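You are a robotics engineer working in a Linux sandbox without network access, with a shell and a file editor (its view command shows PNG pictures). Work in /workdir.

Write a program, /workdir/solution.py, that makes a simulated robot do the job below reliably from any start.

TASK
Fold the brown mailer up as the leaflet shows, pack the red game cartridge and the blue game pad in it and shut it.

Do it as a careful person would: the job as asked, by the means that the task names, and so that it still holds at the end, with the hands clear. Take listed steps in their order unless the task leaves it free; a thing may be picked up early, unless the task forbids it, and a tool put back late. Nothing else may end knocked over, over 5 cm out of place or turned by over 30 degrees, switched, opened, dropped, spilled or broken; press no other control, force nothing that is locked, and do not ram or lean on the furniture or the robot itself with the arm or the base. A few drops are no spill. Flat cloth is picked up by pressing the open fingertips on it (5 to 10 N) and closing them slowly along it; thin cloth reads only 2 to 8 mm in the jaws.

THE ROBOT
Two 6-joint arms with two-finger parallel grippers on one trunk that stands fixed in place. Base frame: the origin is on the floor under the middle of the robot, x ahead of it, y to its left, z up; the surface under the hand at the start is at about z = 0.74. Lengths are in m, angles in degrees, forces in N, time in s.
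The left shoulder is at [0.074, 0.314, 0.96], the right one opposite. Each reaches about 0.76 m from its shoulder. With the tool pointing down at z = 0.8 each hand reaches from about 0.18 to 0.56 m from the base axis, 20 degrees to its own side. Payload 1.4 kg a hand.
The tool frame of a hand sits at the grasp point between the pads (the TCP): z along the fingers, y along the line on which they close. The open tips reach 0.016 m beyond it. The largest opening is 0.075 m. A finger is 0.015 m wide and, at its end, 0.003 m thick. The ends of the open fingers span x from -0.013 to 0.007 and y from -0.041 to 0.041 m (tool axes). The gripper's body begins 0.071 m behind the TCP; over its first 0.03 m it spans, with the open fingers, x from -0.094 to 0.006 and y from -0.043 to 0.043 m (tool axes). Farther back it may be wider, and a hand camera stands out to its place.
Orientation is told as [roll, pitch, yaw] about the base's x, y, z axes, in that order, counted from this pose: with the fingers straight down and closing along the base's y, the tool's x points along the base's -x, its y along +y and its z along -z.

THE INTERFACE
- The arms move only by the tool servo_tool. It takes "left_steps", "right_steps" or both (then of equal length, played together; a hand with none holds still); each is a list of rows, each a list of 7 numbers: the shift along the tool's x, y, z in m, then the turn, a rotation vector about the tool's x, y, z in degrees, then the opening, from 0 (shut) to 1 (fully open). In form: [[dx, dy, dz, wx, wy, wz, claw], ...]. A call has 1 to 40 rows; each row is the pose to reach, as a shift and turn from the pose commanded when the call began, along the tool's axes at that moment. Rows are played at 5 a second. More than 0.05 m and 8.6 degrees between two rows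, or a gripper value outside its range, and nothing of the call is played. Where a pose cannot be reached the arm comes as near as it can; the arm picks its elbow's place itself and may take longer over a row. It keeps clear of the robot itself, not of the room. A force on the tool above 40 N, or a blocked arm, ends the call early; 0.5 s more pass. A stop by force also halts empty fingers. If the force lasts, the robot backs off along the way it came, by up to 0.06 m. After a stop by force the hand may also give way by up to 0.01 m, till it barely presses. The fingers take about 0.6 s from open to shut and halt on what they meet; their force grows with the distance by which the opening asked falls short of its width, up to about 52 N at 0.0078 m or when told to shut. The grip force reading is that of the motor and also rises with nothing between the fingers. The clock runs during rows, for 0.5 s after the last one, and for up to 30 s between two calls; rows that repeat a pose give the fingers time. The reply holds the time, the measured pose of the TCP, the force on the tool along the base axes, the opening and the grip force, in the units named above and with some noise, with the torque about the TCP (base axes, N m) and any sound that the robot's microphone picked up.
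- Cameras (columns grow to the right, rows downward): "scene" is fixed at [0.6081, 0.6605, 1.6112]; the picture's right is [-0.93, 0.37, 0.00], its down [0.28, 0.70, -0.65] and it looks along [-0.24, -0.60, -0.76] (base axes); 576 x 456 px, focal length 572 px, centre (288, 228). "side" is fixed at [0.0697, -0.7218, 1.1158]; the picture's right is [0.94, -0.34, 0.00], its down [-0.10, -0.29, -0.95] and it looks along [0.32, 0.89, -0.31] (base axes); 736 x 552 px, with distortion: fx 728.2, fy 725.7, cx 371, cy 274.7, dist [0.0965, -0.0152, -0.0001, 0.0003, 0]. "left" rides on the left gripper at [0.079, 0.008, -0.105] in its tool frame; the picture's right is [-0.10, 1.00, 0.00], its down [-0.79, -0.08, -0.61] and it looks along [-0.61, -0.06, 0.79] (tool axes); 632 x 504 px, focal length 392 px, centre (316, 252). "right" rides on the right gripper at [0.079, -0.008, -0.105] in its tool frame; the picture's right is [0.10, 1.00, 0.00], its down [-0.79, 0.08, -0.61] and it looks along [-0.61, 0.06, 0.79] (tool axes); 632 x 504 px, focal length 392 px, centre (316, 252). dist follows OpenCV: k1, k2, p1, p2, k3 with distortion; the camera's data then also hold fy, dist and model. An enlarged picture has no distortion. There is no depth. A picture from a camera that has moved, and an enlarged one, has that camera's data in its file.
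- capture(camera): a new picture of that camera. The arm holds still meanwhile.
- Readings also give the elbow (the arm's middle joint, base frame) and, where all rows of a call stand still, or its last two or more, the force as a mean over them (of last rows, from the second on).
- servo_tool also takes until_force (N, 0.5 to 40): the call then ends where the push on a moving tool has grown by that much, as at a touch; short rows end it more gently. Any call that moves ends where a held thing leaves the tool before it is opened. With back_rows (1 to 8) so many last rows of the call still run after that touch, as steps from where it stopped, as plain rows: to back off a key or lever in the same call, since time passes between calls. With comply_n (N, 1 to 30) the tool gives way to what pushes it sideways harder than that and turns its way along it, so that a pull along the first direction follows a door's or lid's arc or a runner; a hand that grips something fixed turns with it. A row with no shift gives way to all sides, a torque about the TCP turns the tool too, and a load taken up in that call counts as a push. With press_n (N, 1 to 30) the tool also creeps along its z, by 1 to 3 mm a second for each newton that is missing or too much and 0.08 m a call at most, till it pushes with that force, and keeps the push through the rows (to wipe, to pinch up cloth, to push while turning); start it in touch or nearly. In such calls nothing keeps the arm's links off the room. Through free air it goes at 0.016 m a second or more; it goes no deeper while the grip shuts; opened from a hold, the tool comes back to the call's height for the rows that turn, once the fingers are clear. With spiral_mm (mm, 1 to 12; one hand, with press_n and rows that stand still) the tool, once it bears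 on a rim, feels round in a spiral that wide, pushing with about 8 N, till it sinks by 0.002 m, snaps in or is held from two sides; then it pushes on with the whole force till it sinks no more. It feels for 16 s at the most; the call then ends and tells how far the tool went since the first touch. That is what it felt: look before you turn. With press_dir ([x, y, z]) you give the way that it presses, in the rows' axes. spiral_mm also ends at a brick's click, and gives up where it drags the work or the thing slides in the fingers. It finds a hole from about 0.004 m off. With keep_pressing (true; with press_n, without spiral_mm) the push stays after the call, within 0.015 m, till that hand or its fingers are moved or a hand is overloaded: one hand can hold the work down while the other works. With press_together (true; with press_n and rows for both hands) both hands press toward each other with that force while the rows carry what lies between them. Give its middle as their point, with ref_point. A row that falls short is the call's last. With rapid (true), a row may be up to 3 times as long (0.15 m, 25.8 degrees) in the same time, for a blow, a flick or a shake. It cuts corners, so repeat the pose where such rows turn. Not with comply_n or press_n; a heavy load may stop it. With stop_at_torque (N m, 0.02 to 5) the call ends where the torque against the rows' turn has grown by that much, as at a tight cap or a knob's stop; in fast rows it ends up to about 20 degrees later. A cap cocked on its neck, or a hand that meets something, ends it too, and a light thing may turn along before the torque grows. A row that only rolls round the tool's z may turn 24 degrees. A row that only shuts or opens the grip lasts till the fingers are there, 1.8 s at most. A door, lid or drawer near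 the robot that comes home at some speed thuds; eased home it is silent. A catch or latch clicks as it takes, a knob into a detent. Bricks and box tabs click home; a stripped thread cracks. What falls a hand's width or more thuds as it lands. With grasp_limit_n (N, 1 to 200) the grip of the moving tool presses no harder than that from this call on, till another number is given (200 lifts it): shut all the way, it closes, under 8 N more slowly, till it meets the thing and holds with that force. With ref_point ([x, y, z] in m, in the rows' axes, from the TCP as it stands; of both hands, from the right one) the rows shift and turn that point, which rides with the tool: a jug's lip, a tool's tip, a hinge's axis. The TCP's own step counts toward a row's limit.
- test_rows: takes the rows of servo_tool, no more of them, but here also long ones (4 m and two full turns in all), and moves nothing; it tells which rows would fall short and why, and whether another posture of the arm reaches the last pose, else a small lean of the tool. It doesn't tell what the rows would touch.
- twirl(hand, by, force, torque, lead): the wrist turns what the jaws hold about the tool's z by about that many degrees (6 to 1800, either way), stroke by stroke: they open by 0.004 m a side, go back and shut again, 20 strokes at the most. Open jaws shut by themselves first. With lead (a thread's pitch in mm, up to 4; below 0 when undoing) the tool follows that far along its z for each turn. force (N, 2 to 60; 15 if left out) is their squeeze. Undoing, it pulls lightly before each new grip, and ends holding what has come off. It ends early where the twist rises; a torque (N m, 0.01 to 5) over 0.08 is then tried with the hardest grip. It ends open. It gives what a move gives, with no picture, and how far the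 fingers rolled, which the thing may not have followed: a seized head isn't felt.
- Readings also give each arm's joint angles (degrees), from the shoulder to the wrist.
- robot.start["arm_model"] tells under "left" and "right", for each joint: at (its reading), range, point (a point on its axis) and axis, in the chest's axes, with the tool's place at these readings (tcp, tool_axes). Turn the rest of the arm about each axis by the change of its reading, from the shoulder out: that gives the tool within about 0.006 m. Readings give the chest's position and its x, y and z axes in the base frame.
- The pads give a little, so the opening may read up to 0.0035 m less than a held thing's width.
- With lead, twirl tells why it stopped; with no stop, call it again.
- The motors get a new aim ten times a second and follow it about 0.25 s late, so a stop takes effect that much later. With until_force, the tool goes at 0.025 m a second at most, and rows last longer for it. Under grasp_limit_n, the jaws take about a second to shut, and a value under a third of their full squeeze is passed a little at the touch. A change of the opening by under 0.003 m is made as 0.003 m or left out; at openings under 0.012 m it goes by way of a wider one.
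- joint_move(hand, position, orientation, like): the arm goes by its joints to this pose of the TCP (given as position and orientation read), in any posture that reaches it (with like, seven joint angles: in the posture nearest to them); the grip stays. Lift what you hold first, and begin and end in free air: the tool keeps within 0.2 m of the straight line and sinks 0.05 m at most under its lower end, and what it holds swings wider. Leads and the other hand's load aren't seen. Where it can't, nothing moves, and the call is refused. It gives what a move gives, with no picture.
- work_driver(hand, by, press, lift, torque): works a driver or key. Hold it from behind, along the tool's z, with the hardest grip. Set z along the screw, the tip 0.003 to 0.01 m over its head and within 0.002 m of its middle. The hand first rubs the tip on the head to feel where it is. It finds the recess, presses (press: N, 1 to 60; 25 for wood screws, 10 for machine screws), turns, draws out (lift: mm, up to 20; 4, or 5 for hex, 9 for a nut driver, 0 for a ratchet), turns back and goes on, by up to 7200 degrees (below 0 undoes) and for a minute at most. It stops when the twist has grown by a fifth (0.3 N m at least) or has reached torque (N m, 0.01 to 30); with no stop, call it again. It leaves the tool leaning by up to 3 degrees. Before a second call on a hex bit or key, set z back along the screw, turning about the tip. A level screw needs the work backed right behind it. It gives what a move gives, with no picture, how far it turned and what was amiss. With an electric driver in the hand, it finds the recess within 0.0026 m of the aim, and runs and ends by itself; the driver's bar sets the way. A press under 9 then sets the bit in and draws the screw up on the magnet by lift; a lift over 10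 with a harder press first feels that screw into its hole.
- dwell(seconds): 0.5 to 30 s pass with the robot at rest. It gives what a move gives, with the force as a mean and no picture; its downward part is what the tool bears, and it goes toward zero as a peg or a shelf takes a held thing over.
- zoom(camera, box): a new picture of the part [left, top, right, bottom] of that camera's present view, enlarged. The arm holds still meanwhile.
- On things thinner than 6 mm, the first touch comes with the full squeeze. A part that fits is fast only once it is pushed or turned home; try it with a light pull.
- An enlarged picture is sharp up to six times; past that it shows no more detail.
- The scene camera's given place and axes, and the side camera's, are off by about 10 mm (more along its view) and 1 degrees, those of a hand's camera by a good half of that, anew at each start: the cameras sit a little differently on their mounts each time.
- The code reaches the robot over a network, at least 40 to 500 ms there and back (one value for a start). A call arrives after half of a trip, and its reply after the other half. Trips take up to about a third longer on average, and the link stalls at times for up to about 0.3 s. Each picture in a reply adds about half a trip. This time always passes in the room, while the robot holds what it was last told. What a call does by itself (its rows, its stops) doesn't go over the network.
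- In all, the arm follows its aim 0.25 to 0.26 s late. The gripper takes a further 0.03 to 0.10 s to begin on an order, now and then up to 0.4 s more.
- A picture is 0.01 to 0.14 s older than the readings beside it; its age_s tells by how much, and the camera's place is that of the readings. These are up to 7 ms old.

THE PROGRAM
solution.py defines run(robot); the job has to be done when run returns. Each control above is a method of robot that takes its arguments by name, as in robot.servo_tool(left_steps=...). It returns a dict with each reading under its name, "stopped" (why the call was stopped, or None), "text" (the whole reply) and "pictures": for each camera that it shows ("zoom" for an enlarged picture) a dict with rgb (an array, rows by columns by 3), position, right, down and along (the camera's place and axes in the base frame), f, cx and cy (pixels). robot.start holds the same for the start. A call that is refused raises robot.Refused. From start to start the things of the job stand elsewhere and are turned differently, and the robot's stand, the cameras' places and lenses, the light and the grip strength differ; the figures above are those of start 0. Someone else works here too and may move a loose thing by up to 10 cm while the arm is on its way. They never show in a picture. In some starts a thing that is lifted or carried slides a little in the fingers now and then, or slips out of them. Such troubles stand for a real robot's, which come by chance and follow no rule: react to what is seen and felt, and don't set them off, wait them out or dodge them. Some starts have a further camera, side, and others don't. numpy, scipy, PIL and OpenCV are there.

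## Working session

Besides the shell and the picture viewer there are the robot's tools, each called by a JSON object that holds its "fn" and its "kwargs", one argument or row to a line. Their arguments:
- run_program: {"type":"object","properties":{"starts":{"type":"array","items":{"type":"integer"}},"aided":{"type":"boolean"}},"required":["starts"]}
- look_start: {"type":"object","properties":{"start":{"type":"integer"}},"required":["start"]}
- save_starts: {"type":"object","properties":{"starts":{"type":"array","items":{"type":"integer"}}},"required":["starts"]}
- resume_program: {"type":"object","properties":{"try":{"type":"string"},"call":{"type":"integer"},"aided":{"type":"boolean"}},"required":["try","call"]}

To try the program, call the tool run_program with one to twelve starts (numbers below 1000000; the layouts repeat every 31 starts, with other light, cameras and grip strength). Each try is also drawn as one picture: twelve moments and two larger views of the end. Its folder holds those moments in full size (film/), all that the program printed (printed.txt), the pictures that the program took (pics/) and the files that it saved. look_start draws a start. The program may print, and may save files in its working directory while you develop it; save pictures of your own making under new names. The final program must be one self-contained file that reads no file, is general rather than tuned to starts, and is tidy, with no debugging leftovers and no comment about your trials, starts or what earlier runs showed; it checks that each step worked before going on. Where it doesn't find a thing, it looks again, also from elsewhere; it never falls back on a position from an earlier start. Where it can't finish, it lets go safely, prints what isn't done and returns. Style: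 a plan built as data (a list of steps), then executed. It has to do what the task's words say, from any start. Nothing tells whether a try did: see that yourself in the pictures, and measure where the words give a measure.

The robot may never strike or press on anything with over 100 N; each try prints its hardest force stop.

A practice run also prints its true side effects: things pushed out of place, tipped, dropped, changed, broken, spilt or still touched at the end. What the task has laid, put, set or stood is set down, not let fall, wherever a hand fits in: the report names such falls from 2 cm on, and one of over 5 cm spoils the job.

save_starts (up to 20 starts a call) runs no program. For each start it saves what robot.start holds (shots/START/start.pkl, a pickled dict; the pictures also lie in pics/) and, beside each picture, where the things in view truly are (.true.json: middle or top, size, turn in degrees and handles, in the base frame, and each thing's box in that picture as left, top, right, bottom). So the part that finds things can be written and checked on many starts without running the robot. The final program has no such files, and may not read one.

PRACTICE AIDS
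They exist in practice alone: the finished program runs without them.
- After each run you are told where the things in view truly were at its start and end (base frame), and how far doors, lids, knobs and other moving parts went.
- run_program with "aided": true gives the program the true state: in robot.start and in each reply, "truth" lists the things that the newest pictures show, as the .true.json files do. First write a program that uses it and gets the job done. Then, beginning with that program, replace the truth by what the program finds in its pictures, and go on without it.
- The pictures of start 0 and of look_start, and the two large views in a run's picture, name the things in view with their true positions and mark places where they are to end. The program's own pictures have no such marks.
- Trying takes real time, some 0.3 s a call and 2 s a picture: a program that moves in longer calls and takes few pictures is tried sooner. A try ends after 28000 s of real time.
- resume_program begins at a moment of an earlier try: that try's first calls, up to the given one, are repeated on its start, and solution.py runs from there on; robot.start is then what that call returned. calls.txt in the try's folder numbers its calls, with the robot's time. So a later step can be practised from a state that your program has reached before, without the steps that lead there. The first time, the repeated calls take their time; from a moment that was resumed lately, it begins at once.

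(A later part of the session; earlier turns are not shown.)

{"fn": "run_program", "kwargs": {
  "starts": [0,2,6,7,13,16,23,27],
  "aided": true
}}

```text
start 0: the program ran to its end; ended at 803 s after 394 calls; force stops 0; side effects: post box right inner is still touched; post box left side is still touched; picture: runs/049_start0/film.png
truly, at the start (base frame, m): brown mailer middle [0.307, 0.098, 0.741], turned -77.0 degrees; red game cartridge middle [0.547, 0.276, 0.748], turned -61.0 degrees; brown mailer inside top [0.311, 0.098, 0.743], turned -77.0 degrees; blue game pad middle [0.434, -0.257, 0.748], turned 16.0 degrees; brown mailer right front ear middle [0.254, -0.018, 0.741], turned to -0.0 degrees (shut 90.0, open 0.0); brown mailer right inner wall middle [0.345, -0.074, 0.741], turned to -0.0 degrees (shut 90.0, open 0.0); brown mailer right wall top middle [0.338, -0.044, 0.741], turned to -0.0 degrees (shut 90.0, open 0.0); brown mailer right outer wall middle [0.331, -0.012, 0.741], turned to -0.0 degrees (shut 90.0, open 0.0); brown mailer front wall middle [0.231, 0.081, 0.741], turned to 0.0 degrees (shut 90.0, open 0.0); brown mailer right back ear middle [0.404, 0.016, 0.741], turned to 0.0 degrees (shut 90.0, open 0.0); folded yellow t-shirt middle [0.486, 0.775, 0.771], turned -89.0 degrees; folded yellow t-shirt middle [0.478, 0.767, 0.75], turned -91.0 degrees; brown mailer back wall middle [0.383, 0.115, 0.741], turned to -0.0 degrees (shut 90.0, open 0.0); brown mailer right lid wing middle [0.478, 0.041, 0.741], turned to 0.0 degrees (shut 90.0, open 0.0); brown mailer left inner wall middle [0.268, 0.27, 0.741], turned to -0.0 degrees (shut 90.0, open 0.0); brown mailer left front ear middle [0.21, 0.18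, 0.741], turned to -0.0 degrees (shut 90.0, open 0.0)
truly, at the end (base frame, m): brown mailer middle [0.391, 0.044, 0.801], turned -91.0 degrees; red game cartridge middle [0.47, 0.376, 0.748], turned -91.0 degrees; brown mailer inside top [0.395, 0.043, 0.802], turned -91.0 degrees; blue game pad middle [0.427, -0.34, 0.748], turned 91.0 degrees; brown mailer right inner wall middle [0.39, -0.078, 0.774], turned to 52.5 degrees (shut 90.0, open 0.0); brown mailer right front ear middle [0.356, -0.037, 0.762], turned to 76.0 degrees (shut 90.0, open 0.0); brown mailer right wall top middle [0.39, -0.075, 0.744], turned to 37.2 degrees (shut 90.0, open 0.0); brown mailer right outer wall middle [0.39, -0.043, 0.742], turned to 45.7 degrees (shut 90.0, open 0.0); brown mailer left front ear middle [0.358, 0.08, 0.882], turned to 83.6 degrees (shut 90.0, open 0.0); brown mailer right back ear middle [0.431, -0.04, 0.763], turned to 73.0 degrees (shut 90.0, open 0.0); brown mailer left outer wall middle [0.392, 0.1, 0.89], turned to 49.6 degrees (shut 90.0, open 0.0); brown mailer front wall middle [0.337, 0.025, 0.821], turned to 78.4 degrees (shut 90.0, open 0.0); brown mailer left wall top middle [0.393, 0.094, 0.921], turned to 45.5 degrees (shut 90.0, open 0.0); brown mailer right lid wing middle [0.478, -0.092, 0.803], turned to 0.2 degrees (shut 90.0, open 0.0); brown mailer left inner wall middle [0.392, 0.066, 0.912], turned to 63.2 degrees (shut 90.0, open 0.0); brown mailer left back ear middle [0.433, 0.081, 0.887], turned to 70.1 degrees (shut 90.0, open 0.0)
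truly, parts that move: brown mailer right front ear turns from 90 (shut) to 0 (open) degrees: -0 at the start, -46.3 to 132.3 on the way, 76 at the end; brown mailer right inner wall turns from 90 (shut) to 0 (open) degrees: -0 at the start, -0 to 111.8 on the way, 52.5 at the end; brown mailer right wall top turns from 90 (shut) to 0 (open) degrees: -0 at the start, -0 to 92.6 on the way, 37.2 at the end; brown mailer right outer wall turns from 90 (shut) to 0 (open) degrees: -0 at the start, -0.2 to 90.4 on the way, 45.7 at the end; brown mailer front wall turns from 90 (shut) to 0 (open) degrees: 0 at the start, 0 to 153.1 on the way, 78.4 at the end; brown mailer right back ear turns from 90 (shut) to 0 (open) degrees: 0 at the start, 0 to 130.6 on the way, 73 at the end; brown mailer back wall turns from 90 (shut) to 0 (open) degrees: -0 at the start, -0 to 129.1 on the way, 73.3 at the end; brown mailer right lid wing turns from 90 (shut) to 0 (open) degrees: 0 at the start, 0 to 0.2 on the way, 0.2 at the end
FAILED fold the left side: Trouble('the right hand missed the card') 15

start 2: the program ran to its end; ended at 364 s after 162 calls; force stops 0; side effects: none; picture: runs/049_start2/film.png
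truly, at the start (base frame, m): brown mailer middle [0.486, -0.116, 0.741], turned -89.0 degrees; red game cartridge middle [0.497, 0.155, 0.748], turned 41.0 degrees; brown mailer inside top [0.49, -0.116, 0.743], turned -89.0 degrees; blue game pad middle [0.574, -0.389, 0.748], turned -35.0 degrees; folded yellow t-shirt middle [0.586, 0.625, 0.771], turned -89.0 degrees; folded yellow t-shirt middle [0.578, 0.617, 0.75], turned -91.0 degrees; brown mailer right inner wall middle [0.49, -0.293, 0.741], turned to -0.0 degrees (shut 90.0, open 0.0); brown mailer right front ear middle [0.412, -0.219, 0.741], turned to -0.0 degrees (shut 90.0, open 0.0)
truly, at the end (base frame, m): brown mailer middle [0.369, 0.012, 0.742], turned -4.0 degrees; red game cartridge middle [0.538, 0.345, 0.748], turned 91.0 degrees; brown mailer inside top [0.369, 0.016, 0.743], turned -4.0 degrees; blue game pad middle [0.574, -0.389, 0.748], turned -35.0 degrees; brown mailer tuck flap middle [0.383, 0.238, 0.742], turned to 0.5 degrees (shut 90.0, open 0.0); brown mailer lid middle [0.379, 0.166, 0.741], turned to 0.1 degrees (shut 90.0, open 0.0); brown mailer left lid wing middle [0.286, 0.171, 0.742], turned to 0.3 degrees (shut 90.0, open 0.0); brown mailer right lid wing middle [0.471, 0.16, 0.742], turned to 0.2 degrees (shut 90.0, open 0.0); brown mailer back wall middle [0.374, 0.09, 0.742], turned to -0.1 degrees (shut 90.0, open 0.0); brown mailer left back ear middle [0.273, 0.094, 0.742], turned to 0.2 degrees (shut 90.0, open 0.0); brown mailer right back ear middle [0.475, 0.082, 0.742], turned to 0.1 degrees (shut 90.0, open 0.0); brown mailer front wall middle [0.364, -0.066, 0.742], turned to 0.1 degrees (shut 90.0, open 0.0); brown mailer left front ear middle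 [0.263, -0.059, 0.742], turned to 0.1 degrees (shut 90.0, open 0.0); brown mailer left outer wall middle [0.257, 0.018, 0.741], turned to -0.1 degrees (shut 90.0, open 0.0); brown mailer left wall top middle [0.224, 0.02, 0.741], turned to 0.4 degrees (shut 90.0, open 0.0); brown mailer right front ear middle [0.465, -0.071, 0.742], turned to -0.0 degrees (shut 90.0, open 0.0)
truly, parts that move: brown mailer right inner wall turns from 90 (shut) to 0 (open) degrees: -0 at the start, -0 to -0 on the way, 0 at the end; brown mailer right front ear turns from 90 (shut) to 0 (open) degrees: -0 at the start, -0 to 0.2 on the way, -0 at the end; brown mailer left inner wall turns from 90 (shut) to 0 (open) degrees: -0 at the start, -0 to -0 on the way, -0 at the end; brown mailer left wall top turns from 90 (shut) to 0 (open) degrees: -0 at the start, -0 to 0.5 on the way, 0.4 at the end; brown mailer left front ear turns from 90 (shut) to 0 (open) degrees: -0 at the start, -0 to 0.1 on the way, 0.1 at the end; brown mailer left outer wall turns from 90 (shut) to 0 (open) degrees: -0 at the start, -0.1 to -0 on the way, -0.1 at the end; brown mailer right wall top turns from 90 (shut) to 0 (open) degrees: -0 at the start, -0 to 0.1 on the way, 0 at the end; brown mailer right outer wall turns from 90 (shut) to 0 (open) degrees: -0 at the start, -0 to 0.1 on the way, 0.1 at the end
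FAILED lift the flap's edge: Trouble('the flap stands at 1 degrees') 4

start 6: the program ran to its end; ended at 79 s after 46 calls; force stops 0; side effects: none; picture: runs/049_start6/film.png
truly, at the start (base frame, m): brown mailer middle [0.382, -0.158, 0.741], turned -97.0 degrees; red game cartridge middle [0.489, 0.054, 0.748], turned 25.0 degrees; brown mailer inside top [0.386, -0.158, 0.743], turned -97.0 degrees; blue game pad middle [0.473, -0.368, 0.748], turned -60.0 degrees; brown mailer right inner wall middle [0.36, -0.333, 0.741], turned to -0.0 degrees (shut 90.0, open 0.0); brown mailer right wall top middle [0.364, -0.301, 0.741], turned to -0.0 degrees (shut 90.0, open 0.0); brown mailer right outer wall middle [0.368, -0.269, 0.741], turned to -0.0 degrees (shut 90.0, open 0.0); brown mailer right front ear middle [0.293, -0.249, 0.741], turned to -0.0 degrees (shut 90.0, open 0.0); brown mailer right back ear middle [0.445, -0.267, 0.741], turned to 0.0 degrees (shut 90.0, open 0.0); brown mailer front wall middle [0.305, -0.148, 0.741], turned to 0.0 degrees (shut 90.0, open 0.0); brown mailer right lid wing middle [0.524, -0.269, 0.741], turned to 0.0 degrees (shut 90.0, open 0.0); brown mailer back wall middle [0.459, -0.167, 0.741], turned to -0.0 degrees (shut 90.0, open 0.0); brown mailer lid middle [0.535, -0.177, 0.741], turned to -0.0 degrees (shut 90.0, open 0.0); brown mailer left front ear middle [0.318, -0.048, 0.741], turned to -0.0 degrees (shut 90.0, open 0.0); brown mailer left outer wall middle [0.395, -0.046, 0.741], turned to -0.0 degrees (shut 90.0, open 0.0); brown mailer left back ear middle [0.47, -0.067, 0.741], turned to 0.0 degrees (shut 90.0, open 0.0)
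truly, at the end (base frame, m): brown mailer middle [0.382, -0.158, 0.741], turned -97.0 degrees; red game cartridge middle [0.55, 0.032, 0.748], turned 28.0 degrees; brown mailer inside top [0.386, -0.158, 0.743], turned -97.0 degrees; blue game pad middle [0.473, -0.368, 0.748], turned -60.0 degrees; brown mailer left inner wall middle [0.403, 0.017, 0.741], turned to -0.0 degrees (shut 90.0, open 0.0); brown mailer left wall top middle [0.399, -0.014, 0.741], turned to -0.0 degrees (shut 90.0, open 0.0); brown mailer left back ear middle [0.47, -0.067, 0.741], turned to 0.0 degrees (shut 90.0, open 0.0); brown mailer left outer wall middle [0.395, -0.046, 0.741], turned to -0.0 degrees (shut 90.0, open 0.0); brown mailer left lid wing middle [0.546, -0.084, 0.741], turned to 0.0 degrees (shut 90.0, open 0.0); brown mailer right inner wall middle [0.36, -0.333, 0.741], turned to -0.0 degrees (shut 90.0, open 0.0); brown mailer right wall top middle [0.364, -0.301, 0.741], turned to -0.0 degrees (shut 90.0, open 0.0); brown mailer left front ear middle [0.318, -0.048, 0.741], turned to -0.0 degrees (shut 90.0, open 0.0); brown mailer right front ear middle [0.293, -0.249, 0.741], turned to -0.0 degrees (shut 90.0, open 0.0); brown mailer right outer wall middle [0.368, -0.269, 0.741], turned to -0.0 degrees (shut 90.0, open 0.0); brown mailer back wall middle [0.459, -0.167, 0.741], turned to -0.0 degrees (shut 90.0, open 0.0); brown mailer right back ear middle [0.445, -0.267, 0.741], turned to 0.0 degrees (shut 90.0, open 0.0)
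truly, parts that move: brown mailer right inner wall turns from 90 (shut) to 0 (open) degrees: -0 at the start, -0 to -0 on the way, -0 at the end; brown mailer right wall top turns from 90 (shut) to 0 (open) degrees: -0 at the start, -0 to -0 on the way, -0 at the end; brown mailer right outer wall turns from 90 (shut) to 0 (open) degrees: -0 at the start, -0 to -0 on the way, -0 at the end; brown mailer right front ear turns from 90 (shut) to 0 (open) degrees: -0 at the start, -0 to -0 on the way, -0 at the end; brown mailer right back ear turns from 90 (shut) to 0 (open) degrees: 0 at the start, 0 to 0 on the way, 0 at the end; brown mailer front wall turns from 90 (shut) to 0 (open) degrees: 0 at the start, 0 to 0 on the way, 0 at the end; brown mailer right lid wing turns from 90 (shut) to 0 (open) degrees: 0 at the start, 0 to 0 on the way, 0 at the end; brown mailer back wall turns from 90 (shut) to 0 (open) degrees: -0 at the start, -0 to -0 on the way, -0 at the end
FAILED clear the cartridge away: Trouble('the red game cartridge is no 1

start 7: the program ran to its end; ended at 860 s after 372 calls; force stops 0; side effects: post box right inner is still touched; picture: runs/049_start7/film.png
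truly, at the start (base frame, m): brown mailer middle [0.48, -0.096, 0.741], turned 96.0 degrees; red game cartridge middle [0.491, 0.301, 0.748], turned -23.0 degrees; brown mailer inside top [0.476, -0.097, 0.743], turned 96.0 degrees; blue game pad middle [0.412, -0.279, 0.748], turned -128.0 degrees; brown mailer left back ear middle [0.415, -0.205, 0.741], turned to 0.0 degrees (shut 90.0, open 0.0); brown mailer left lid wing middle [0.337, -0.206, 0.741], turned to 0.0 degrees (shut 90.0, open 0.0); brown mailer left outer wall middle [0.493, -0.208, 0.741], turned to -0.0 degrees (shut 90.0, open 0.0); brown mailer left wall top middle [0.496, -0.24, 0.741], turned to -0.0 degrees (shut 90.0, open 0.0); brown mailer left inner wall middle [0.5, -0.271, 0.741], turned to -0.0 degrees (shut 90.0, open 0.0); brown mailer back wall middle [0.403, -0.105, 0.741], turned to -0.0 degrees (shut 90.0, open 0.0); brown mailer lid middle [0.327, -0.113, 0.741], turned to -0.0 degrees (shut 90.0, open 0.0); brown mailer tuck flap middle [0.255, -0.121, 0.741], turned to -0.0 degrees (shut 90.0, open 0.0); brown mailer left front ear middle [0.568, -0.188, 0.741], turned to -0.0 degrees (shut 90.0, open 0.0); brown mailer right lid wing middle [0.316, -0.021, 0.741], turned to 0.0 degrees (shut 90.0, open 0.0); brown mailer right back ear middle [0.393, -0.004, 0.741], turned to 0.0 degrees (shut 90.0, open 0.0); brown mailer front wall middle [0.557, -0.088, 0.741], turned to 0.0 degrees (shut 90.0, open 0.0)
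truly, at the end (base frame, m): brown mailer middle [0.402, 0.021, 0.741], turned -84.0 degrees; red game cartridge middle [0.494, 0.346, 0.748], turned -89.0 degrees; brown mailer inside top [0.406, 0.021, 0.743], turned -84.0 degrees; blue game pad middle [0.383, -0.372, 0.748], turned -88.0 degrees; brown mailer right inner wall middle [0.41, -0.051, 0.799], turned to 49.0 degrees (shut 90.0, open 0.0); brown mailer right front ear middle [0.382, -0.063, 0.77], turned to 86.3 degrees (shut 90.0, open 0.0); brown mailer right wall top middle [0.413, -0.081, 0.798], turned to 66.3 degrees (shut 90.0, open 0.0); brown mailer right outer wall middle [0.412, -0.073, 0.769], turned to 68.1 degrees (shut 90.0, open 0.0); brown mailer front wall middle [0.352, 0.015, 0.77], turned to 86.7 degrees (shut 90.0, open 0.0); brown mailer right back ear middle [0.45, -0.041, 0.773], turned to 129.6 degrees (shut 90.0, open 0.0); brown mailer right lid wing middle [0.495, -0.063, 0.841], turned to 0.3 degrees (shut 90.0, open 0.0); brown mailer back wall middle [0.459, 0.027, 0.769], turned to 73.2 degrees (shut 90.0, open 0.0); brown mailer lid middle [0.485, 0.03, 0.841], turned to -4.8 degrees (shut 90.0, open 0.0); brown mailer left front ear middle [0.364, 0.1, 0.77], turned to 83.0 degrees (shut 90.0, open 0.0); brown mailer left inner wall middle [0.392, 0.115, 0.804], turned to 63.3 degrees (shut 90.0, open 0.0); brown mailer left back ear middle [0.43, 0.106, 0.774], turned to 85.4 degrees (shut 90.0, open 0.0)
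truly, parts that move: brown mailer left back ear turns from 90 (shut) to 0 (open) degrees: 0 at the start, -11.1 to 147.6 on the way, 85.4 at the end; brown mailer left lid wing turns from 90 (shut) to 0 (open) degrees: 0 at the start, 0 to 2.9 on the way, 1.2 at the end; brown mailer left outer wall turns from 90 (shut) to 0 (open) degrees: -0 at the start, -0 to 90.1 on the way, 49.9 at the end; brown mailer left wall top turns from 90 (shut) to 0 (open) degrees: -0 at the start, -0 to 81.7 on the way, 44 at the end; brown mailer left inner wall turns from 90 (shut) to 0 (open) degrees: -0 at the start, -0 to 110.7 on the way, 63.3 at the end; brown mailer back wall turns from 90 (shut) to 0 (open) degrees: -0 at the start, -0.1 to 126.3 on the way, 73.2 at the end; brown mailer lid turns from 90 (shut) to 0 (open) degrees: -0 at the start, -16.1 to 12.4 on the way, -4.8 at the end; brown mailer tuck flap turns from 90 (shut) to 0 (open) degrees: -0 at the start, -0 to 59.8 on the way, 29.4 at the end
FAILED fold the left side: Trouble('the right hand missed the card') 15

start 13: the program ran to its end; ended at 739 s after 364 calls; force stops 0; side effects: post box left front ear is still touched; post box right side is still touched; post box right inner is still touched; picture: runs/049_start13/film.png
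truly, at the start (base frame, m): brown mailer middle [0.485, 0.096, 0.741], turned -84.0 degrees; red game cartridge middle [0.525, 0.375, 0.748], turned -49.0 degrees; brown mailer inside top [0.489, 0.097, 0.743], turned -84.0 degrees; blue game pad middle [0.413, -0.267, 0.748], turned 118.0 degrees; brown mailer right front ear middle [0.42, -0.013, 0.741], turned to -0.0 degrees (shut 90.0, open 0.0); brown mailer right inner wall middle [0.504, -0.079, 0.741], turned to -0.0 degrees (shut 90.0, open 0.0); brown mailer right wall top middle [0.5, -0.048, 0.741], turned to -0.0 degrees (shut 90.0, open 0.0); brown mailer right outer wall middle [0.497, -0.016, 0.741], turned to -0.0 degrees (shut 90.0, open 0.0); brown mailer front wall middle [0.408, 0.088, 0.741], turned to 0.0 degrees (shut 90.0, open 0.0); brown mailer right back ear middle [0.572, 0.004, 0.741], turned to 0.0 degrees (shut 90.0, open 0.0); folded yellow t-shirt middle [0.586, 0.725, 0.771], turned -89.0 degrees; folded yellow t-shirt middle [0.578, 0.717, 0.75], turned -91.0 degrees; brown mailer left front ear middle [0.399, 0.189, 0.741], turned to -0.0 degrees (shut 90.0, open 0.0); brown mailer left inner wall middle [0.467, 0.271, 0.741], turned to -0.0 degrees (shut 90.0, open 0.0); brown mailer back wall middle [0.563, 0.104, 0.741], turned to -0.0 degrees (shut 90.0, open 0.0); brown mailer left wall top middle [0.47, 0.24, 0.741], turned to -0.0 degrees (shut 90.0, open 0.0)
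truly, at the end (base frame, m): brown mailer middle [0.374, -0.002, 0.741], turned -86.0 degrees; red game cartridge middle [0.546, 0.39, 0.748], turned -91.0 degrees; brown mailer inside top [0.378, -0.002, 0.743], turned -86.0 degrees; blue game pad middle [0.415, -0.347, 0.748], turned 88.0 degrees; brown mailer left front ear middle [0.339, 0.08, 0.769], turned to 77.1 degrees (shut 90.0, open 0.0); brown mailer right wall top middle [0.38, -0.082, 0.799], turned to 92.8 degrees (shut 90.0, open 0.0); brown mailer right front ear middle [0.351, -0.084, 0.769], turned to 89.4 degrees (shut 90.0, open 0.0); brown mailer right inner wall middle [0.379, -0.079, 0.771], turned to 87.7 degrees (shut 90.0, open 0.0); brown mailer right outer wall middle [0.38, -0.085, 0.771], turned to 89.6 degrees (shut 90.0, open 0.0); brown mailer right back ear middle [0.408, -0.08, 0.77], turned to 89.4 degrees (shut 90.0, open 0.0); brown mailer left outer wall middle [0.366, 0.11, 0.745], turned to 6.0 degrees (shut 90.0, open 0.0); brown mailer left back ear middle [0.397, 0.088, 0.77], turned to 68.9 degrees (shut 90.0, open 0.0); brown mailer left wall top middle [0.363, 0.141, 0.75], turned to 33.8 degrees (shut 90.0, open 0.0); brown mailer front wall middle [0.324, -0.005, 0.77], turned to 88.7 degrees (shut 90.0, open 0.0); brown mailer right lid wing middle [0.434, -0.091, 0.847], turned to 0.1 degrees (shut 90.0, open 0.0); brown mailer left inner wall middle [0.362, 0.166, 0.77], turned to -0.0 degrees (shut 90.0, open 0.0)
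truly, parts that move: brown mailer right front ear turns from 90 (shut) to 0 (open) degrees: -0 at the start, -45.7 to 136 on the way, 89.4 at the end; brown mailer right inner wall turns from 90 (shut) to 0 (open) degrees: -0 at the start, -0 to 108.3 on the way, 87.7 at the end; brown mailer right wall top turns from 90 (shut) to 0 (open) degrees: -0 at the start, -0 to 99 on the way, 92.8 at the end; brown mailer right outer wall turns from 90 (shut) to 0 (open) degrees: -0 at the start, -0 to 90.4 on the way, 89.6 at the end; brown mailer front wall turns from 90 (shut) to 0 (open) degrees: 0 at the start, 0 to 152.9 on the way, 88.7 at the end; brown mailer right back ear turns from 90 (shut) to 0 (open) degrees: 0 at the start, 0 to 130.9 on the way, 89.4 at the end; brown mailer left front ear turns from 90 (shut) to 0 (open) degrees: -0 at the start, -45.7 to 139.6 on the way, 77.1 at the end; brown mailer left inner wall turns from 90 (shut) to 0 (open) degrees: -0 at the start, -0.6 to 12.9 on the way, -0 at the end
FAILED fold the left side: Trouble('the left arm was in its own way') 15

start 16: the program ran to its end; ended at 547 s after 232 calls; force stops 0; side effects: none; picture: runs/049_start16/film.png
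truly, at the start (base frame, m): brown mailer middle [0.404, 0.109, 0.741], turned 165.0 degrees; red game cartridge middle [0.362, 0.393, 0.748], turned 32.0 degrees; brown mailer inside top [0.403, 0.105, 0.743], turned 165.0 degrees; blue game pad middle [0.325, -0.186, 0.748], turned 12.0 degrees; brown mailer right lid wing middle [0.273, -0.016, 0.741], turned to 0.0 degrees (shut 90.0, open 0.0); brown mailer lid middle [0.363, -0.04, 0.741], turned to -0.0 degrees (shut 90.0, open 0.0); brown mailer right back ear middle [0.286, 0.062, 0.741], turned to 0.0 degrees (shut 90.0, open 0.0); brown mailer tuck flap middle [0.344, -0.11, 0.741], turned to -0.0 degrees (shut 90.0, open 0.0); brown mailer back wall middle [0.383, 0.033, 0.741], turned to -0.0 degrees (shut 90.0, open 0.0); brown mailer right outer wall middle [0.295, 0.138, 0.741], turned to -0.0 degrees (shut 90.0, open 0.0); brown mailer left lid wing middle [0.453, -0.065, 0.741], turned to 0.0 degrees (shut 90.0, open 0.0); brown mailer right front ear middle [0.326, 0.209, 0.741], turned to -0.0 degrees (shut 90.0, open 0.0); brown mailer right wall top middle [0.264, 0.147, 0.741], turned to -0.0 degrees (shut 90.0, open 0.0); brown mailer right inner wall middle [0.234, 0.155, 0.741], turned to -0.0 degrees (shut 90.0, open 0.0); brown mailer left back ear middle [0.481, 0.008, 0.741], turned to 0.0 degrees (shut 90.0, open 0.0); brown mailer front wall middle [0.424, 0.183, 0.741], turned to 0.0 degrees (shut 90.0, open 0.0)
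truly, at the end (base frame, m): brown mailer middle [0.379, 0.02, 0.743], turned -87.0 degrees; red game cartridge middle [0.362, 0.393, 0.748], turned 32.0 degrees; brown mailer inside top [0.383, 0.02, 0.744], turned -87.0 degrees; blue game pad middle [0.371, -0.352, 0.748], turned -88.0 degrees; brown mailer right lid wing middle [0.479, -0.07, 0.836], turned to 0.2 degrees (shut 90.0, open 0.0); brown mailer right back ear middle [0.445, -0.079, 0.766], turned to 0.2 degrees (shut 90.0, open 0.0); brown mailer right front ear middle [0.355, -0.067, 0.769], turned to 75.3 degrees (shut 90.0, open 0.0); brown mailer lid middle [0.475, 0.023, 0.837], turned to -1.1 degrees (shut 90.0, open 0.0); brown mailer right outer wall middle [0.384, -0.093, 0.742], turned to 0.7 degrees (shut 90.0, open 0.0); brown mailer right wall top middle [0.386, -0.125, 0.742], turned to 0.1 degrees (shut 90.0, open 0.0); brown mailer tuck flap middle [0.496, 0.023, 0.905], turned to 25.5 degrees (shut 90.0, open 0.0); brown mailer back wall middle [0.441, 0.022, 0.769], turned to 64.2 degrees (shut 90.0, open 0.0); brown mailer right inner wall middle [0.387, -0.156, 0.742], turned to 0.0 degrees (shut 90.0, open 0.0); brown mailer front wall middle [0.33, 0.017, 0.771], turned to 90.5 degrees (shut 90.0, open 0.0); brown mailer left lid wing middle [0.47, 0.116, 0.838], turned to 0.5 degrees (shut 90.0, open 0.0); brown mailer left back ear middle [0.442, 0.122, 0.765], turned to -22.2 degrees (shut 90.0, open 0.0)
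truly, parts that move: brown mailer right lid wing turns from 90 (shut) to 0 (open) degrees: 0 at the start, 0 to 0.3 on the way, 0.2 at the end; brown mailer lid turns from 90 (shut) to 0 (open) degrees: -0 at the start, -9 to 12.3 on the way, -1.1 at the end; brown mailer right back ear turns from 90 (shut) to 0 (open) degrees: 0 at the start, 0 to 0.3 on the way, 0.2 at the end; brown mailer tuck flap turns from 90 (shut) to 0 (open) degrees: -0 at the start, -0 to 66.3 on the way, 25.5 at the end; brown mailer back wall turns from 90 (shut) to 0 (open) degrees: -0 at the start, -0 to 119.2 on the way, 64.2 at the end; brown mailer right outer wall turns from 90 (shut) to 0 (open) degrees: -0 at the start, -0 to 0.8 on the way, 0.7 at the end; brown mailer left lid wing turns from 90 (shut) to 0 (open) degrees: 0 at the start, 0 to 0.6 on the way, 0.5 at the end; brown mailer right front ear turns from 90 (shut) to 0 (open) degrees: -0 at the start, -49.2 to 130.6 on the way, 75.3 at the end
FAILED fold the right back ear in: Trouble('no free way for the left h 11

start 23: the program ran to its end; ended at 622 s after 299 calls; force stops 0; side effects: none; picture: runs/049_start23/film.png
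truly, at the start (base frame, m): brown mailer middle [0.445, -0.007, 0.741], turned -127.0 degrees; red game cartridge middle [0.418, 0.291, 0.748], turned 144.0 degrees; brown mailer inside top [0.449, -0.01, 0.743], turned -127.0 degrees; blue game pad middle [0.37, -0.237, 0.748], turned -84.0 degrees; brown mailer front wall middle [0.384, 0.04, 0.741], turned to 0.0 degrees (shut 90.0, open 0.0); brown mailer left front ear middle [0.446, 0.12, 0.741], turned to -0.0 degrees (shut 90.0, open 0.0); brown mailer right front ear middle [0.323, -0.041, 0.741], turned to -0.0 degrees (shut 90.0, open 0.0); brown mailer left outer wall middle [0.514, 0.082, 0.741], turned to -0.0 degrees (shut 90.0, open 0.0); brown mailer left wall top middle [0.534, 0.108, 0.741], turned to -0.0 degrees (shut 90.0, open 0.0); brown mailer left inner wall middle [0.553, 0.133, 0.741], turned to -0.0 degrees (shut 90.0, open 0.0); brown mailer right outer wall middle [0.377, -0.097, 0.741], turned to -0.0 degrees (shut 90.0, open 0.0); brown mailer right wall top middle [0.357, -0.122, 0.741], turned to -0.0 degrees (shut 90.0, open 0.0); brown mailer back wall middle [0.507, -0.055, 0.741], turned to -0.0 degrees (shut 90.0, open 0.0); brown mailer left back ear middle [0.568, 0.026, 0.741], turned to 0.0 degrees (shut 90.0, open 0.0); brown mailer right inner wall middle [0.338, -0.147, 0.741], turned to -0.0 degrees (shut 90.0, open 0.0); brown mailer right back ear middle [0.445, -0.134, 0.741], turned to 0.0 degrees (shut 90.0, open 0.0)
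truly, at the end (base frame, m): brown mailer middle [0.384, -0.008, 0.777], turned -88.0 degrees; red game cartridge middle [0.423, 0.333, 0.748], turned 90.0 degrees; brown mailer inside top [0.388, -0.008, 0.775], turned -88.0 degrees; blue game pad middle [0.375, -0.362, 0.748], turned -120.0 degrees; brown mailer left back ear middle [0.442, 0.096, 0.75], turned to -0.8 degrees (shut 90.0, open 0.0); brown mailer left lid wing middle [0.518, 0.09, 0.75], turned to -1.5 degrees (shut 90.0, open 0.0); brown mailer left outer wall middle [0.381, 0.105, 0.777], turned to 0.4 degrees (shut 90.0, open 0.0); brown mailer left wall top middle [0.38, 0.137, 0.777], turned to 1.1 degrees (shut 90.0, open 0.0); brown mailer back wall middle [0.447, -0.006, 0.751], turned to 62.5 degrees (shut 90.0, open 0.0); brown mailer left front ear middle [0.361, 0.092, 0.836], turned to -18.2 degrees (shut 90.0, open 0.0); brown mailer lid middle [0.521, -0.003, 0.75], turned to -28.3 degrees (shut 90.0, open 0.0); brown mailer left inner wall middle [0.379, 0.169, 0.778], turned to -0.0 degrees (shut 90.0, open 0.0); brown mailer front wall middle [0.37, -0.008, 0.832], turned to 89.5 degrees (shut 90.0, open 0.0); brown mailer tuck flap middle [0.592, -0.001, 0.749], turned to 27.2 degrees (shut 90.0, open 0.0); brown mailer right front ear middle [0.387, -0.09, 0.816], turned to 82.3 degrees (shut 90.0, open 0.0); brown mailer right back ear middle [0.449, -0.107, 0.75], turned to 0.2 degrees (shut 90.0, open 0.0)
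truly, parts that move: brown mailer front wall turns from 90 (shut) to 0 (open) degrees: 0 at the start, 0 to 153.3 on the way, 89.5 at the end; brown mailer left front ear turns from 90 (shut) to 0 (open) degrees: -0 at the start, -47.2 to -0 on the way, -18.2 at the end; brown mailer right front ear turns from 90 (shut) to 0 (open) degrees: -0 at the start, -47.2 to 142.1 on the way, 82.3 at the end; brown mailer left outer wall turns from 90 (shut) to 0 (open) degrees: -0 at the start, -0 to 8 on the way, 0.4 at the end; brown mailer left wall top turns from 90 (shut) to 0 (open) degrees: -0 at the start, -0 to 1.3 on the way, 1.1 at the end; brown mailer left inner wall turns from 90 (shut) to 0 (open) degrees: -0 at the start, -0 to -0 on the way, -0 at the end; brown mailer right outer wall turns from 90 (shut) to 0 (open) degrees: -0 at the start, -0.1 to 0.2 on the way, 0.1 at the end; brown mailer right wall top turns from 90 (shut) to 0 (open) degrees: -0 at the start, -0 to -0 on the way, -0 at the end
FAILED fold the right back ear in: Trouble('the left hand missed the c 11

start 27: the program ran to its end; ended at 320 s after 158 calls; force stops 0; side effects: none; picture: runs/049_start27/film.png
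truly, at the start (base frame, m): brown mailer middle [0.454, 0.01, 0.741], turned -149.0 degrees; red game cartridge middle [0.415, 0.307, 0.748], turned 154.0 degrees; brown mailer inside top [0.456, 0.007, 0.743], turned -149.0 degrees; blue game pad middle [0.461, -0.25, 0.748], turned -5.0 degrees; brown mailer right back ear middle [0.406, -0.107, 0.741], turned to 0.0 degrees (shut 90.0, open 0.0); brown mailer right lid wing middle [0.452, -0.17, 0.741], turned to 0.0 degrees (shut 90.0, open 0.0); brown mailer right inner wall middle [0.302, -0.08, 0.741], turned to -0.0 degrees (shut 90.0, open 0.0); brown mailer right wall top middle [0.329, -0.064, 0.741], turned to -0.0 degrees (shut 90.0, open 0.0); brown mailer right outer wall middle [0.357, -0.047, 0.741], turned to -0.0 degrees (shut 90.0, open 0.0); brown mailer front wall middle [0.414, 0.077, 0.741], turned to 0.0 degrees (shut 90.0, open 0.0); brown mailer left front ear middle [0.502, 0.128, 0.741], turned to -0.0 degrees (shut 90.0, open 0.0); brown mailer back wall middle [0.493, -0.057, 0.741], turned to -0.0 degrees (shut 90.0, open 0.0); brown mailer right front ear middle [0.327, 0.024, 0.741], turned to -0.0 degrees (shut 90.0, open 0.0); brown mailer lid middle [0.532, -0.123, 0.741], turned to -0.0 degrees (shut 90.0, open 0.0); brown mailer tuck flap middle [0.569, -0.185, 0.741], turned to -0.0 degrees (shut 90.0, open 0.0); brown mailer left outer wall middle [0.55, 0.067, 0.741], turned to -0.0 degrees (shut 90.0, open 0.0)
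truly, at the end (base frame, m): brown mailer middle [0.398, -0.003, 0.742], turned -173.0 degrees; red game cartridge middle [0.419, 0.346, 0.748], turned 91.0 degrees; brown mailer inside top [0.398, -0.007, 0.743], turned -173.0 degrees; blue game pad middle [0.462, -0.347, 0.748], turned -89.0 degrees; brown mailer tuck flap middle [0.424, -0.228, 0.742], turned to 0.6 degrees (shut 90.0, open 0.0); brown mailer lid middle [0.416, -0.156, 0.741], turned to 0.0 degrees (shut 90.0, open 0.0); brown mailer right lid wing middle [0.323, -0.167, 0.742], turned to 0.5 degrees (shut 90.0, open 0.0); brown mailer left lid wing middle [0.508, -0.145, 0.742], turned to 0.1 degrees (shut 90.0, open 0.0); brown mailer back wall middle [0.407, -0.081, 0.742], turned to -0.0 degrees (shut 90.0, open 0.0); brown mailer right back ear middle [0.306, -0.091, 0.742], turned to 0.3 degrees (shut 90.0, open 0.0); brown mailer left back ear middle [0.507, -0.067, 0.742], turned to 0.1 degrees (shut 90.0, open 0.0); brown mailer right outer wall middle [0.286, -0.016, 0.741], turned to -0.3 degrees (shut 90.0, open 0.0); brown mailer right front ear middle [0.288, 0.061, 0.742], turned to 0.0 degrees (shut 90.0, open 0.0); brown mailer front wall middle [0.388, 0.074, 0.742], turned to -0.0 degrees (shut 90.0, open 0.0); brown mailer right wall top middle [0.254, -0.02, 0.741], turned to -0.0 degrees (shut 90.0, open 0.0); brown mailer left outer wall middle [0.509, 0.01, 0.742], turned to 0.1 degrees (shut 90.0, open 0.0)
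truly, parts that move: brown mailer right back ear turns from 90 (shut) to 0 (open) degrees: 0 at the start, 0 to 0.3 on the way, 0.3 at the end; brown mailer right lid wing turns from 90 (shut) to 0 (open) degrees: 0 at the start, -7.3 to 0.6 on the way, 0.5 at the end; brown mailer right inner wall turns from 90 (shut) to 0 (open) degrees: -0 at the start, -0 to -0 on the way, -0 at the end; brown mailer right wall top turns from 90 (shut) to 0 (open) degrees: -0 at the start, -0 to -0 on the way, -0 at the end; brown mailer right outer wall turns from 90 (shut) to 0 (open) degrees: -0 at the start, -0.3 to -0 on the way, -0.3 at the end; brown mailer front wall turns from 90 (shut) to 0 (open) degrees: 0 at the start, 0 to 0.4 on the way, -0 at the end; brown mailer left front ear turns from 90 (shut) to 0 (open) degrees: -0 at the start, -0.1 to -0 on the way, -0 at the end; brown mailer back wall turns from 90 (shut) to 0 (open) degrees: -0 at the start, -0.1 to 0.4 on the way, -0 at the end
FAILED lift the flap's edge: Trouble('the flap stands at 2 degrees') 4
```

```bash
cd /workdir && cat > dev/lg.sh <<'EOF'
#!/bin/bash
# lg.sh RUN START STEP [width] [grep]: log of one step
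awk -v k=$3 'BEGIN{on=(k==0)} on{print} /^== /{on=($2==k-1)}' /workdir/runs/$1_start$2/log.txt | grep -E "${5:-.}" | sed 's/array//g; s/  */ /g; s/\[ /[/g' | cut -c1-${4:-170}
EOF
chmod +x dev/lg.sh; for s in 0 2 7 13 16 23 27; do echo "$s: $(dev/lg.sh 049 $s 3 200 'drag' | sed 's/.*goal//' | awk '!a[$1 $2 $3]++' | tr '\n' ';' | cut -c1-200) n=$(dev/lg.sh 049 $s 3 200 'see' | wc -l) $(dev/lg.sh 049 $s 3 80 '==' | cut -c26-)"; done; dev/lg.sh 049 2 4 150 | head -14;  dev/lg.sh 049 27 4 150 | head -9; dev/lg.sh 049 7 4 150 | head -9; dev/lg.sh 049 6 1 150
```

```text
0:  [360. 0. 360.] op0.0 | x 359 y 34 yaw -23; n=4  ck76 t=150 cpu=12 [374. 4. -2.] 
2:  [360. 0. 324.1] op0.0 | x 420 y -28 yaw -58; [360. 0. 360.] op0.0 | x 386 y 4 yaw -19; n=9  ck103 t=236 cpu=18 [369. 12. -4.] 
7:  [360. 0. 146.] op0.0 | x 396 y -3 yaw 133; [360. 0. 180.] op0.0 | x 373 y 12 yaw 174; n=4  ck86 t=184 cpu=13 [363. 13. 179.] 
13:  [360. 0. 360.] op0.0 | Loutwal -3.4 x 371 y 22 yaw -17 til 1; n=5  ck83 t=154 cpu=12 [359. -5. 0.] 
16:  [360. 0. 180.] op0.0 | x 376 y 28 yaw 175; n=2  ck59 t=121 cpu=10 [368. 17. 179.] 
23:  [360. 0. 180.] op0.0 | x 396 y -14 yaw -159; n=6  ck85 t=159 cpu=14 [364. -8. 180.] 
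27:  [390. 0. 180.] op0.0 | x 405 y 6 yaw -173; n=8  ck101 t=208 cpu=15 [397. -2. -173.] 
 see#109 r q0.98 d[1.5 1.9 0.4] e[-0.5 -2.3 -0.2]
 see#115 l q0.97 d[-0.4 -0.3 -0.1] e[-0.9 -2.6 -0.4]
 #117 seat r50 b-4 y-1 Fr-9.5 Ft-4.1 op31.1 | Lwin 0.2 x 369 y 12 yaw -4
 TEXT 118 ['left hand out of reach, approached as far as the arm can: row 6 (row 6: the arm would meet the other arm; short by 0.005 m and 1.0 degrees
 #118 lift r50 b6 y1 Fr-13.0 Ft10.1 op31.5 | fla 11.2
 #119 again r51 b-4 y-2 Fr-3.3 Ft1.3 op30.4 | fla -0
 #120 sweep 23 r33 b19 y2 Fr1.7 Ft5.8 op30.4 | 
 #121 sweep 41 r26 b67 y3 Fr5.4 Ft2.0 op30.4 | 
 see#128 l q1.0 d[1.4 0.1 -0.1] e[0.5 -2.5 -0.5] fla 35>1~1.0(0.8)
 see#130 l q1.0 d[-0.2 -0.3 0. ] e[0.3 -2.7 -0.4] fla 1>1~0.8(0.8)
lift the flap's edge: the flap stands at 1 degrees
 see#134 l q0.99 d[2.2 -0.7 0.2] e[2.5 -3.4 -0.2] fla 1>1~1.0(0.8)
 see#136 l q1.0 d[-1. -0. 0.] e[1.4 -3.4 -0.2] fla 1>0~0.9(0.8)
 see#140 r q0.98 d[-0.8 0.6 0.2] e[0.6 -2.8 0. ]
 see#104 l q0.97 d[0.1 -1.4 -0.1] e[0.8 -8.6 -2. ]
 see#108 r q0.97 d[0.8 -0.7 0.4] e[0.5 -9.3 -1.7]
 see#110 r q0.96 d[0.3 -0.3 -0. ] e[0.8 -9.5 -1.7]
 #112 seat r51 b0 y2 Fr-10.3 Ft-5.4 op30.8 | Rwin 0.5 y -3
 TEXT 113 ['right hand out of reach, approached as far as the arm can: row 7 (row 7: the arm would meet the other arm; short by 0.008 m and 1.0 degree
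 #113 lift r51 b8 y1 Fr-13.6 Ft8.0 op31.3 | fla 8.9
 #114 again r52 b0 y8 Fr-3.8 Ft-0.2 op30.3 | fla 0
 #115 sweep 23 r31 b30 y4 Fr1.5 Ft3.7 op29.9 | 
 #116 sweep 52 r26 b65 y-0 Fr3.0 Ft1.9 op29.9 | 
 see#89 l q1.0 d[0. -0.1 -0.1] e[0.7 -6.2 -1.9]
 see#93 r q0.98 d[2.4 -0. 0.5] e[3.1 -6.2 -1.4]
 see#95 r q1.0 d[0.4 -0.6 -0.1] e[3.5 -6.8 -1.6]
 #97 seat r50 b0 y2 Fr-10.3 Ft-5.7 op30.8 | x 363 yaw 179
 #98 lift r51 b32 y1 Fr-14.1 Ft6.1 op31.3 | fla 31.1
 #99 again r48 b3 y2 Fr-3.9 Ft-0.8 op30.5 | fla 10.3
 #100 sweep 23 r46 b23 y2 Fr-3.7 Ft3.4 op30.5 | fla 29.6
 #101 sweep 45 r46 b35 y2 Fr-4.4 Ft4.1 op30.5 | fla 39.8
 #102 sweep 55 r41 b53 y2 Fr-4.2 Ft4.4 op30.5 | fla 57.1
 item#22 scene red [0.6 -0.4] [488.5 42. ] err [-0.5 -12. 1.2]
 item#24 left red [0.5 -0.4] [493.3 56.9] err [4.3 2.9 -1.1]
 item#26 left red [0.6 -0.2] [494.9 58.9] err [5.9 4.9 -0.2]
 #33 picked [0.5 -0.9 0.2 -0.1 0. -0.1] op52.9 | x 382 y -158 yaw -97
 TEXT 34 ['stopped in row 3 (left hand): the held thing left the tool; the commanded pose is now the measured one']
clear the cartridge away: the red game cartridge is not in the fingers
 item#40 left red [0.6 -0.2] [491.9 60. ] err [3.9 3. -0.5]
 #45 picked [-0.1 -0.2 2. 0. 0. -0.1] op0.0 | 
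clear the cartridge away: the red game cartridge is not in the fingers
END FAILED clear the cartridge away: Trouble('the red game cartridge is not in the fingers') 1 [382. -158. -97.] 
```

```bash
cd /workdir && for s in 0 7 13 16 23; do echo "--- $s"; grep "^== \([4-9]\|1[0-9]\)\|^[a-z]" runs/049_start$s/log.txt | sed -E 's/^== ([0-9]+) .* (ck[0-9]+) .*\]/\1 \2/; s/  */ /g' | cut -c1-130; done; grep -h "!" runs/049_*/log.txt | sed 's/ d\[[^]]*\]//; s/  */ /g' | cut -c1-150 | head -30
```

```text
--- 0
4 ck101 fla 29 
raise the front wall: the front stands at 1 degrees
5 ck158 fro 62 fla 29 
6 ck172 Rfroear -24 fro 90 Lfroear -24 fla 29? 
7 ck192 Rfroear -24? fro 90 bac 46 Lfroear -24 fla 29 
8 ck204 Rfroear -24 fro 90 bac 44 Lfroear -24 fla 29? 
9 ck221 Rfroear -24? fro 90 bac 73 Lfroear -24 fla 29 
10 ck242 Rfroear 76 fro 89 bac 72 Lfroear -8 fla 29? 
11 ck272 Rfroear 76 fro 89? Rbacear 73 bac 88 Lfroear -16 fla 29? 
fold the right side: the right tab did not click
12 ck304 Rfroear 89 Rinnwal 107 Rwaltop 70 Routwal 90 fro 84 Rbacear 89 bac 88 Lfroear -16 fla 29 
13 ck333 Rfroear 90 Rinnwal 110 Rwaltop 70 Routwal 90 fro 89 Rbacear 90 bac 84 Lfroear 84 fla 29? 
14 ck349 Rfroear 90 Rinnwal 111 Rwaltop 69 Routwal 90 fro 89 Rbacear 90 bac 83 Lfroear 84 Lbacear 70 fla 29? 
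fold the left side: the left arm was in its own way
fold the left side: the right hand missed the card
--- 7
4 ck109 fla 29 
5 ck134 fla 29 fro 64 
6 ck153 fla 29? Lfroear -24 fro 90 Rfroear -24 
7 ck177 bac 46 fla 29 Lfroear -24 fro 89 Rfroear -24? 
8 ck189 bac 43 fla 29? Lfroear -24 fro 90 Rfroear -24 
bend the back wall upright: there is no place to look from
9 ck205 bac 71 lid -5 fla 22 Lfroear -24 fro 90 Rfroear -24 
10 ck222 bac 70 lid -5? fla 22? Lfroear -9 fro 89 Rfroear 84 
11 ck248 Lwin 3 bac 89 lid -3 fla 22? Lfroear -18 Rbacear 82 fro 89? Rfroear 84 
fold the right side: the right tab did not click
12 ck282 bac 89 lid -3 fla 22 Lfroear -18 Rbacear 89 fro 87 Rinnwal 107 Rwaltop 70 Routwal 90 Rfroear 89 
13 ck305 bac 80 lid -3? fla 22? Lfroear 77 Rbacear 90 fro 91 Rinnwal 111 Rwaltop 69 Routwal 90 Rfroear 90 
14 ck320 Lbacear 86 bac 80 lid -5? fla 22? Lfroear 77 Rbacear 90 fro 91 Rinnwal 112 Rwaltop 68 Routwal 90 Rfroear 90 
fold the left side: the left tab did not click
fold the left side: the right hand missed the card
--- 13
4 ck108 fla 32 
5 ck136 fro 64 fla 32 
6 ck151 Rfroear -24 fro 90 Lfroear -24 fla 32? 
7 ck172 Rfroear -24? fro 90 Lfroear -24 bac 45 fla 32 
8 ck184 Rfroear -23 fro 89 Lfroear -23 bac 43 fla 32 
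9 ck199 Rfroear -23? fro 89 Lfroear -24 bac 72 fla 31 
10 ck226 Rfroear 80 fro 89 Lfroear -8 bac 70 fla 31? 
11 ck252 Rfroear 80 fro 89? Rbacear 76 Lfroear -16 bac 88 fla 32? 
12 ck278 Rfroear 89 Rinnwal 86 Rwaltop 93 Routwal 90 fro 89? Rbacear 89 Lfroear -16? bac 88 fla 32? 
13 ck308 Rfroear 89 Rinnwal 87 Rwaltop 93 Routwal 90 fro 90 Rbacear 89 Lfroear 82 bac 88 fla 32? 
14 ck324 Rfroear 89 Rinnwal 87 Rwaltop 94 Routwal 90 fro 90 Rbacear 89 Lfroear 79 bac 89? Lbacear 69 fla 32? 
fold the left side: the left arm was in its own way
fold the left side: the left arm was in its own way
--- 16
4 ck86 fla 33 
5 ck110 fla 33 fro 63 
6 ck128 fla 33? Rfroear -26 fro 91 Lfroear -26 
7 ck149 fla 33 bac 45 Rfroear -26 fro 91 Lfroear -26? 
8 ck160 fla 33? bac 44 Rfroear -26 fro 91 Lfroear -26 
9 ck184 fla 26 bac 69 Rfroear -26 Lbacear -27 fro 91 Lfroear -26 Loutwal 14 
10 ck219 fla 26? bac 65 Rfroear 75 Lbacear -22 fro 91 Lfroear -16 Loutwal 14 
fold the right back ear in: no free way for the left hand
fold the right back ear in: no free way for the left hand
--- 23
4 ck111 fla 34 
5 ck139 fro 64 fla 34 
6 ck154 fro 90 Lfroear -24 Rfroear -24 fla 34? 
7 ck174 fro 90 Lfroear -24 Rfroear -24? bac 44 fla 34 
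8 ck185 fro 90 Lfroear -24 Rfroear -24 bac 42 fla 34? 
9 ck204 fro 90 Lfroear -24 Rfroear -24? bac 69 lid -30 fla 26 
10 ck223 fro 90 Lfroear -10 Rfroear 82 bac 68 lid -30? fla 26? 
fold the right back ear in: the left hand missed the card
fold the right back ear in: the left hand missed the card
 see#232 r q1.0 e[-10.2 2.2 0.7] Lfroear -24>-24~1.2(-9.8)!
 see#251 l q0.75 e[-9.4 1.8 0.4] Lfroear -10>-10~1.1(-16.1)!
 see#259 r q0.91 e[-9.6 1.1 0.9] Lfroear -10>-10~1.6(-16.1)!
 see#272 r q0.89 e[-10.4 1.5 0.6] Rbacear 80>73~0.8(73.4) Lfroear -10>-10~1.6(-16.1)!
 see#275 r q0.88 e[-11.5 1. 0.9] Lfroear -10>-10~1.6(-16.1)!
 see#304 r q0.94 e[-12.4 0.7 0.4] Routwal 90>91~0.5(89.7) Rwaltop 90>90~4.2(70.0)! Rinnwal 90>90~4.2(107.0)! Lfroear -10>-10~3.4(-16.2)!
 see#307 r q0.99 e[-10.7 -0.2 0.2] Lfroear -10>-10~3.4(-16.2)!
 see#384 l q0.6 e[ 2.1 -1.8 4.1] bac 84>84~3.1(73.3)! Rfroear 91>91~6.3(85.2)! Rwaltop 71>71~4.4(50.1)! Loutwal 0>0~3.1(40.3)! Lwaltop 1>1~4.7(45.8)! 
 see#386 l q0.99 e[-12.2 1.2 0.5] Rfroear 91>91~7.5(85.2)! Rinnwal 108>108~5.8(64.2)! Loutwal 0>40~0.7(40.3)
 see#388 l q0.84 e[-12. 2.3 0.7] Rfroear 91>92~5.6(85.2)! Loutwal 40>41~0.5(40.3)
 see#391 r q0.73 e[-11.5 1.5 0.6] Rbacear 90>90~1.8(73.4)! Rfroear 92>92~4.4(85.2)! Routwal 87>87~0.6(51.3)!
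 see#65 l q1.0 e[-2.3 2.5 0.7] POSE!
 see#210 r q0.96 e[-1.3 6.3 1.4] Lfroear -23>-23~1.2(-9.8)!
 see#232 l q0.86 e[-0.7 6.2 0.9] Lfroear -10>-10~1.1(-15.9)!
 see#240 r q0.99 e[0.5 5. 1.6] Lfroear -10>-10~1.6(-15.9)!
 see#242 r q0.99 e[0.3 5.4 1.7] Lfroear -10>-10~1.7(-15.9)!
 see#252 r q0.94 e[0.6 6. 1.2] Rbacear 80>76~0.7(75.7) Lfroear -10>-10~1.7(-15.9)!
 see#254 r q0.92 e[0.3 5.4 1.2] Lfroear -10>-10~1.7(-15.9)!
 see#342 l q0.73 e[-1. 4.4 1.2] Lfroear 82>82~2.9(55.7)! Loutwal 1>19~1.4(4.1)! Lwaltop 1>0~3.5(32.9)!
 see#175 l q0.12 e[-77.6 15.6 -38.6] bac 75>75~4.1(68.8)! fla 34>34~1.9(25.5)! Lbacear -0>-0~1.3(-27.0)! Loutwal -0>-0~1.2(13.6)!
 see#177 l q0.12 e[-77.6 15.6 -38.6] bac 75>75~5.7(68.8)!
 see#210 r q0.95 e[ -4. -10.7 -1.7] Lfroear -26>-26~1.2(-16.1)!
 see#219 r q0.82 e[-4.1 -9.9 -1.9] Rfroear 80>81~1.1(75.3)!
 see#230 l q0.89 e[-4. -7.7 -2.4] Rbacear 0>0~1.2(0.2) Rfroear 81>81~3.2(75.3)!
 see#202 l q0.58 e[-5.9 13.9 -0.5] bac 75>75~4.1(68.8)! lid 1>1~1.4(-30.1)! fla 34>34~1.5(25.9)!
 see#213 r q0.95 e[-1.5 6.6 1.2] Lfroear -24>-24~1.3(-11.4)!
 see#232 l q0.45 e[-1.3 5.9 0.3] Lfroear -11>-11~1.1(-18.2)!
 see#234 l q0.87 e[-1.4 5.2 1.1] Lfroear -11>-12~1.0(-18.2)!
 see#246 l q0.02 e[-76.4 78.2 -2.9] bac 68>68~3.1(62.7)! Rbacear -0>-0~3.3(0.2) Lfroear -12>-12~3.2(-18.2)!
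 see#248 l q0.0 e[-76.4 78.2 -2.9] bac 68>68~5.1(62.7)! Rbacear -0>-0~5.2(0.2) Lfroear -12>-12~5.1(-18.2)!
```

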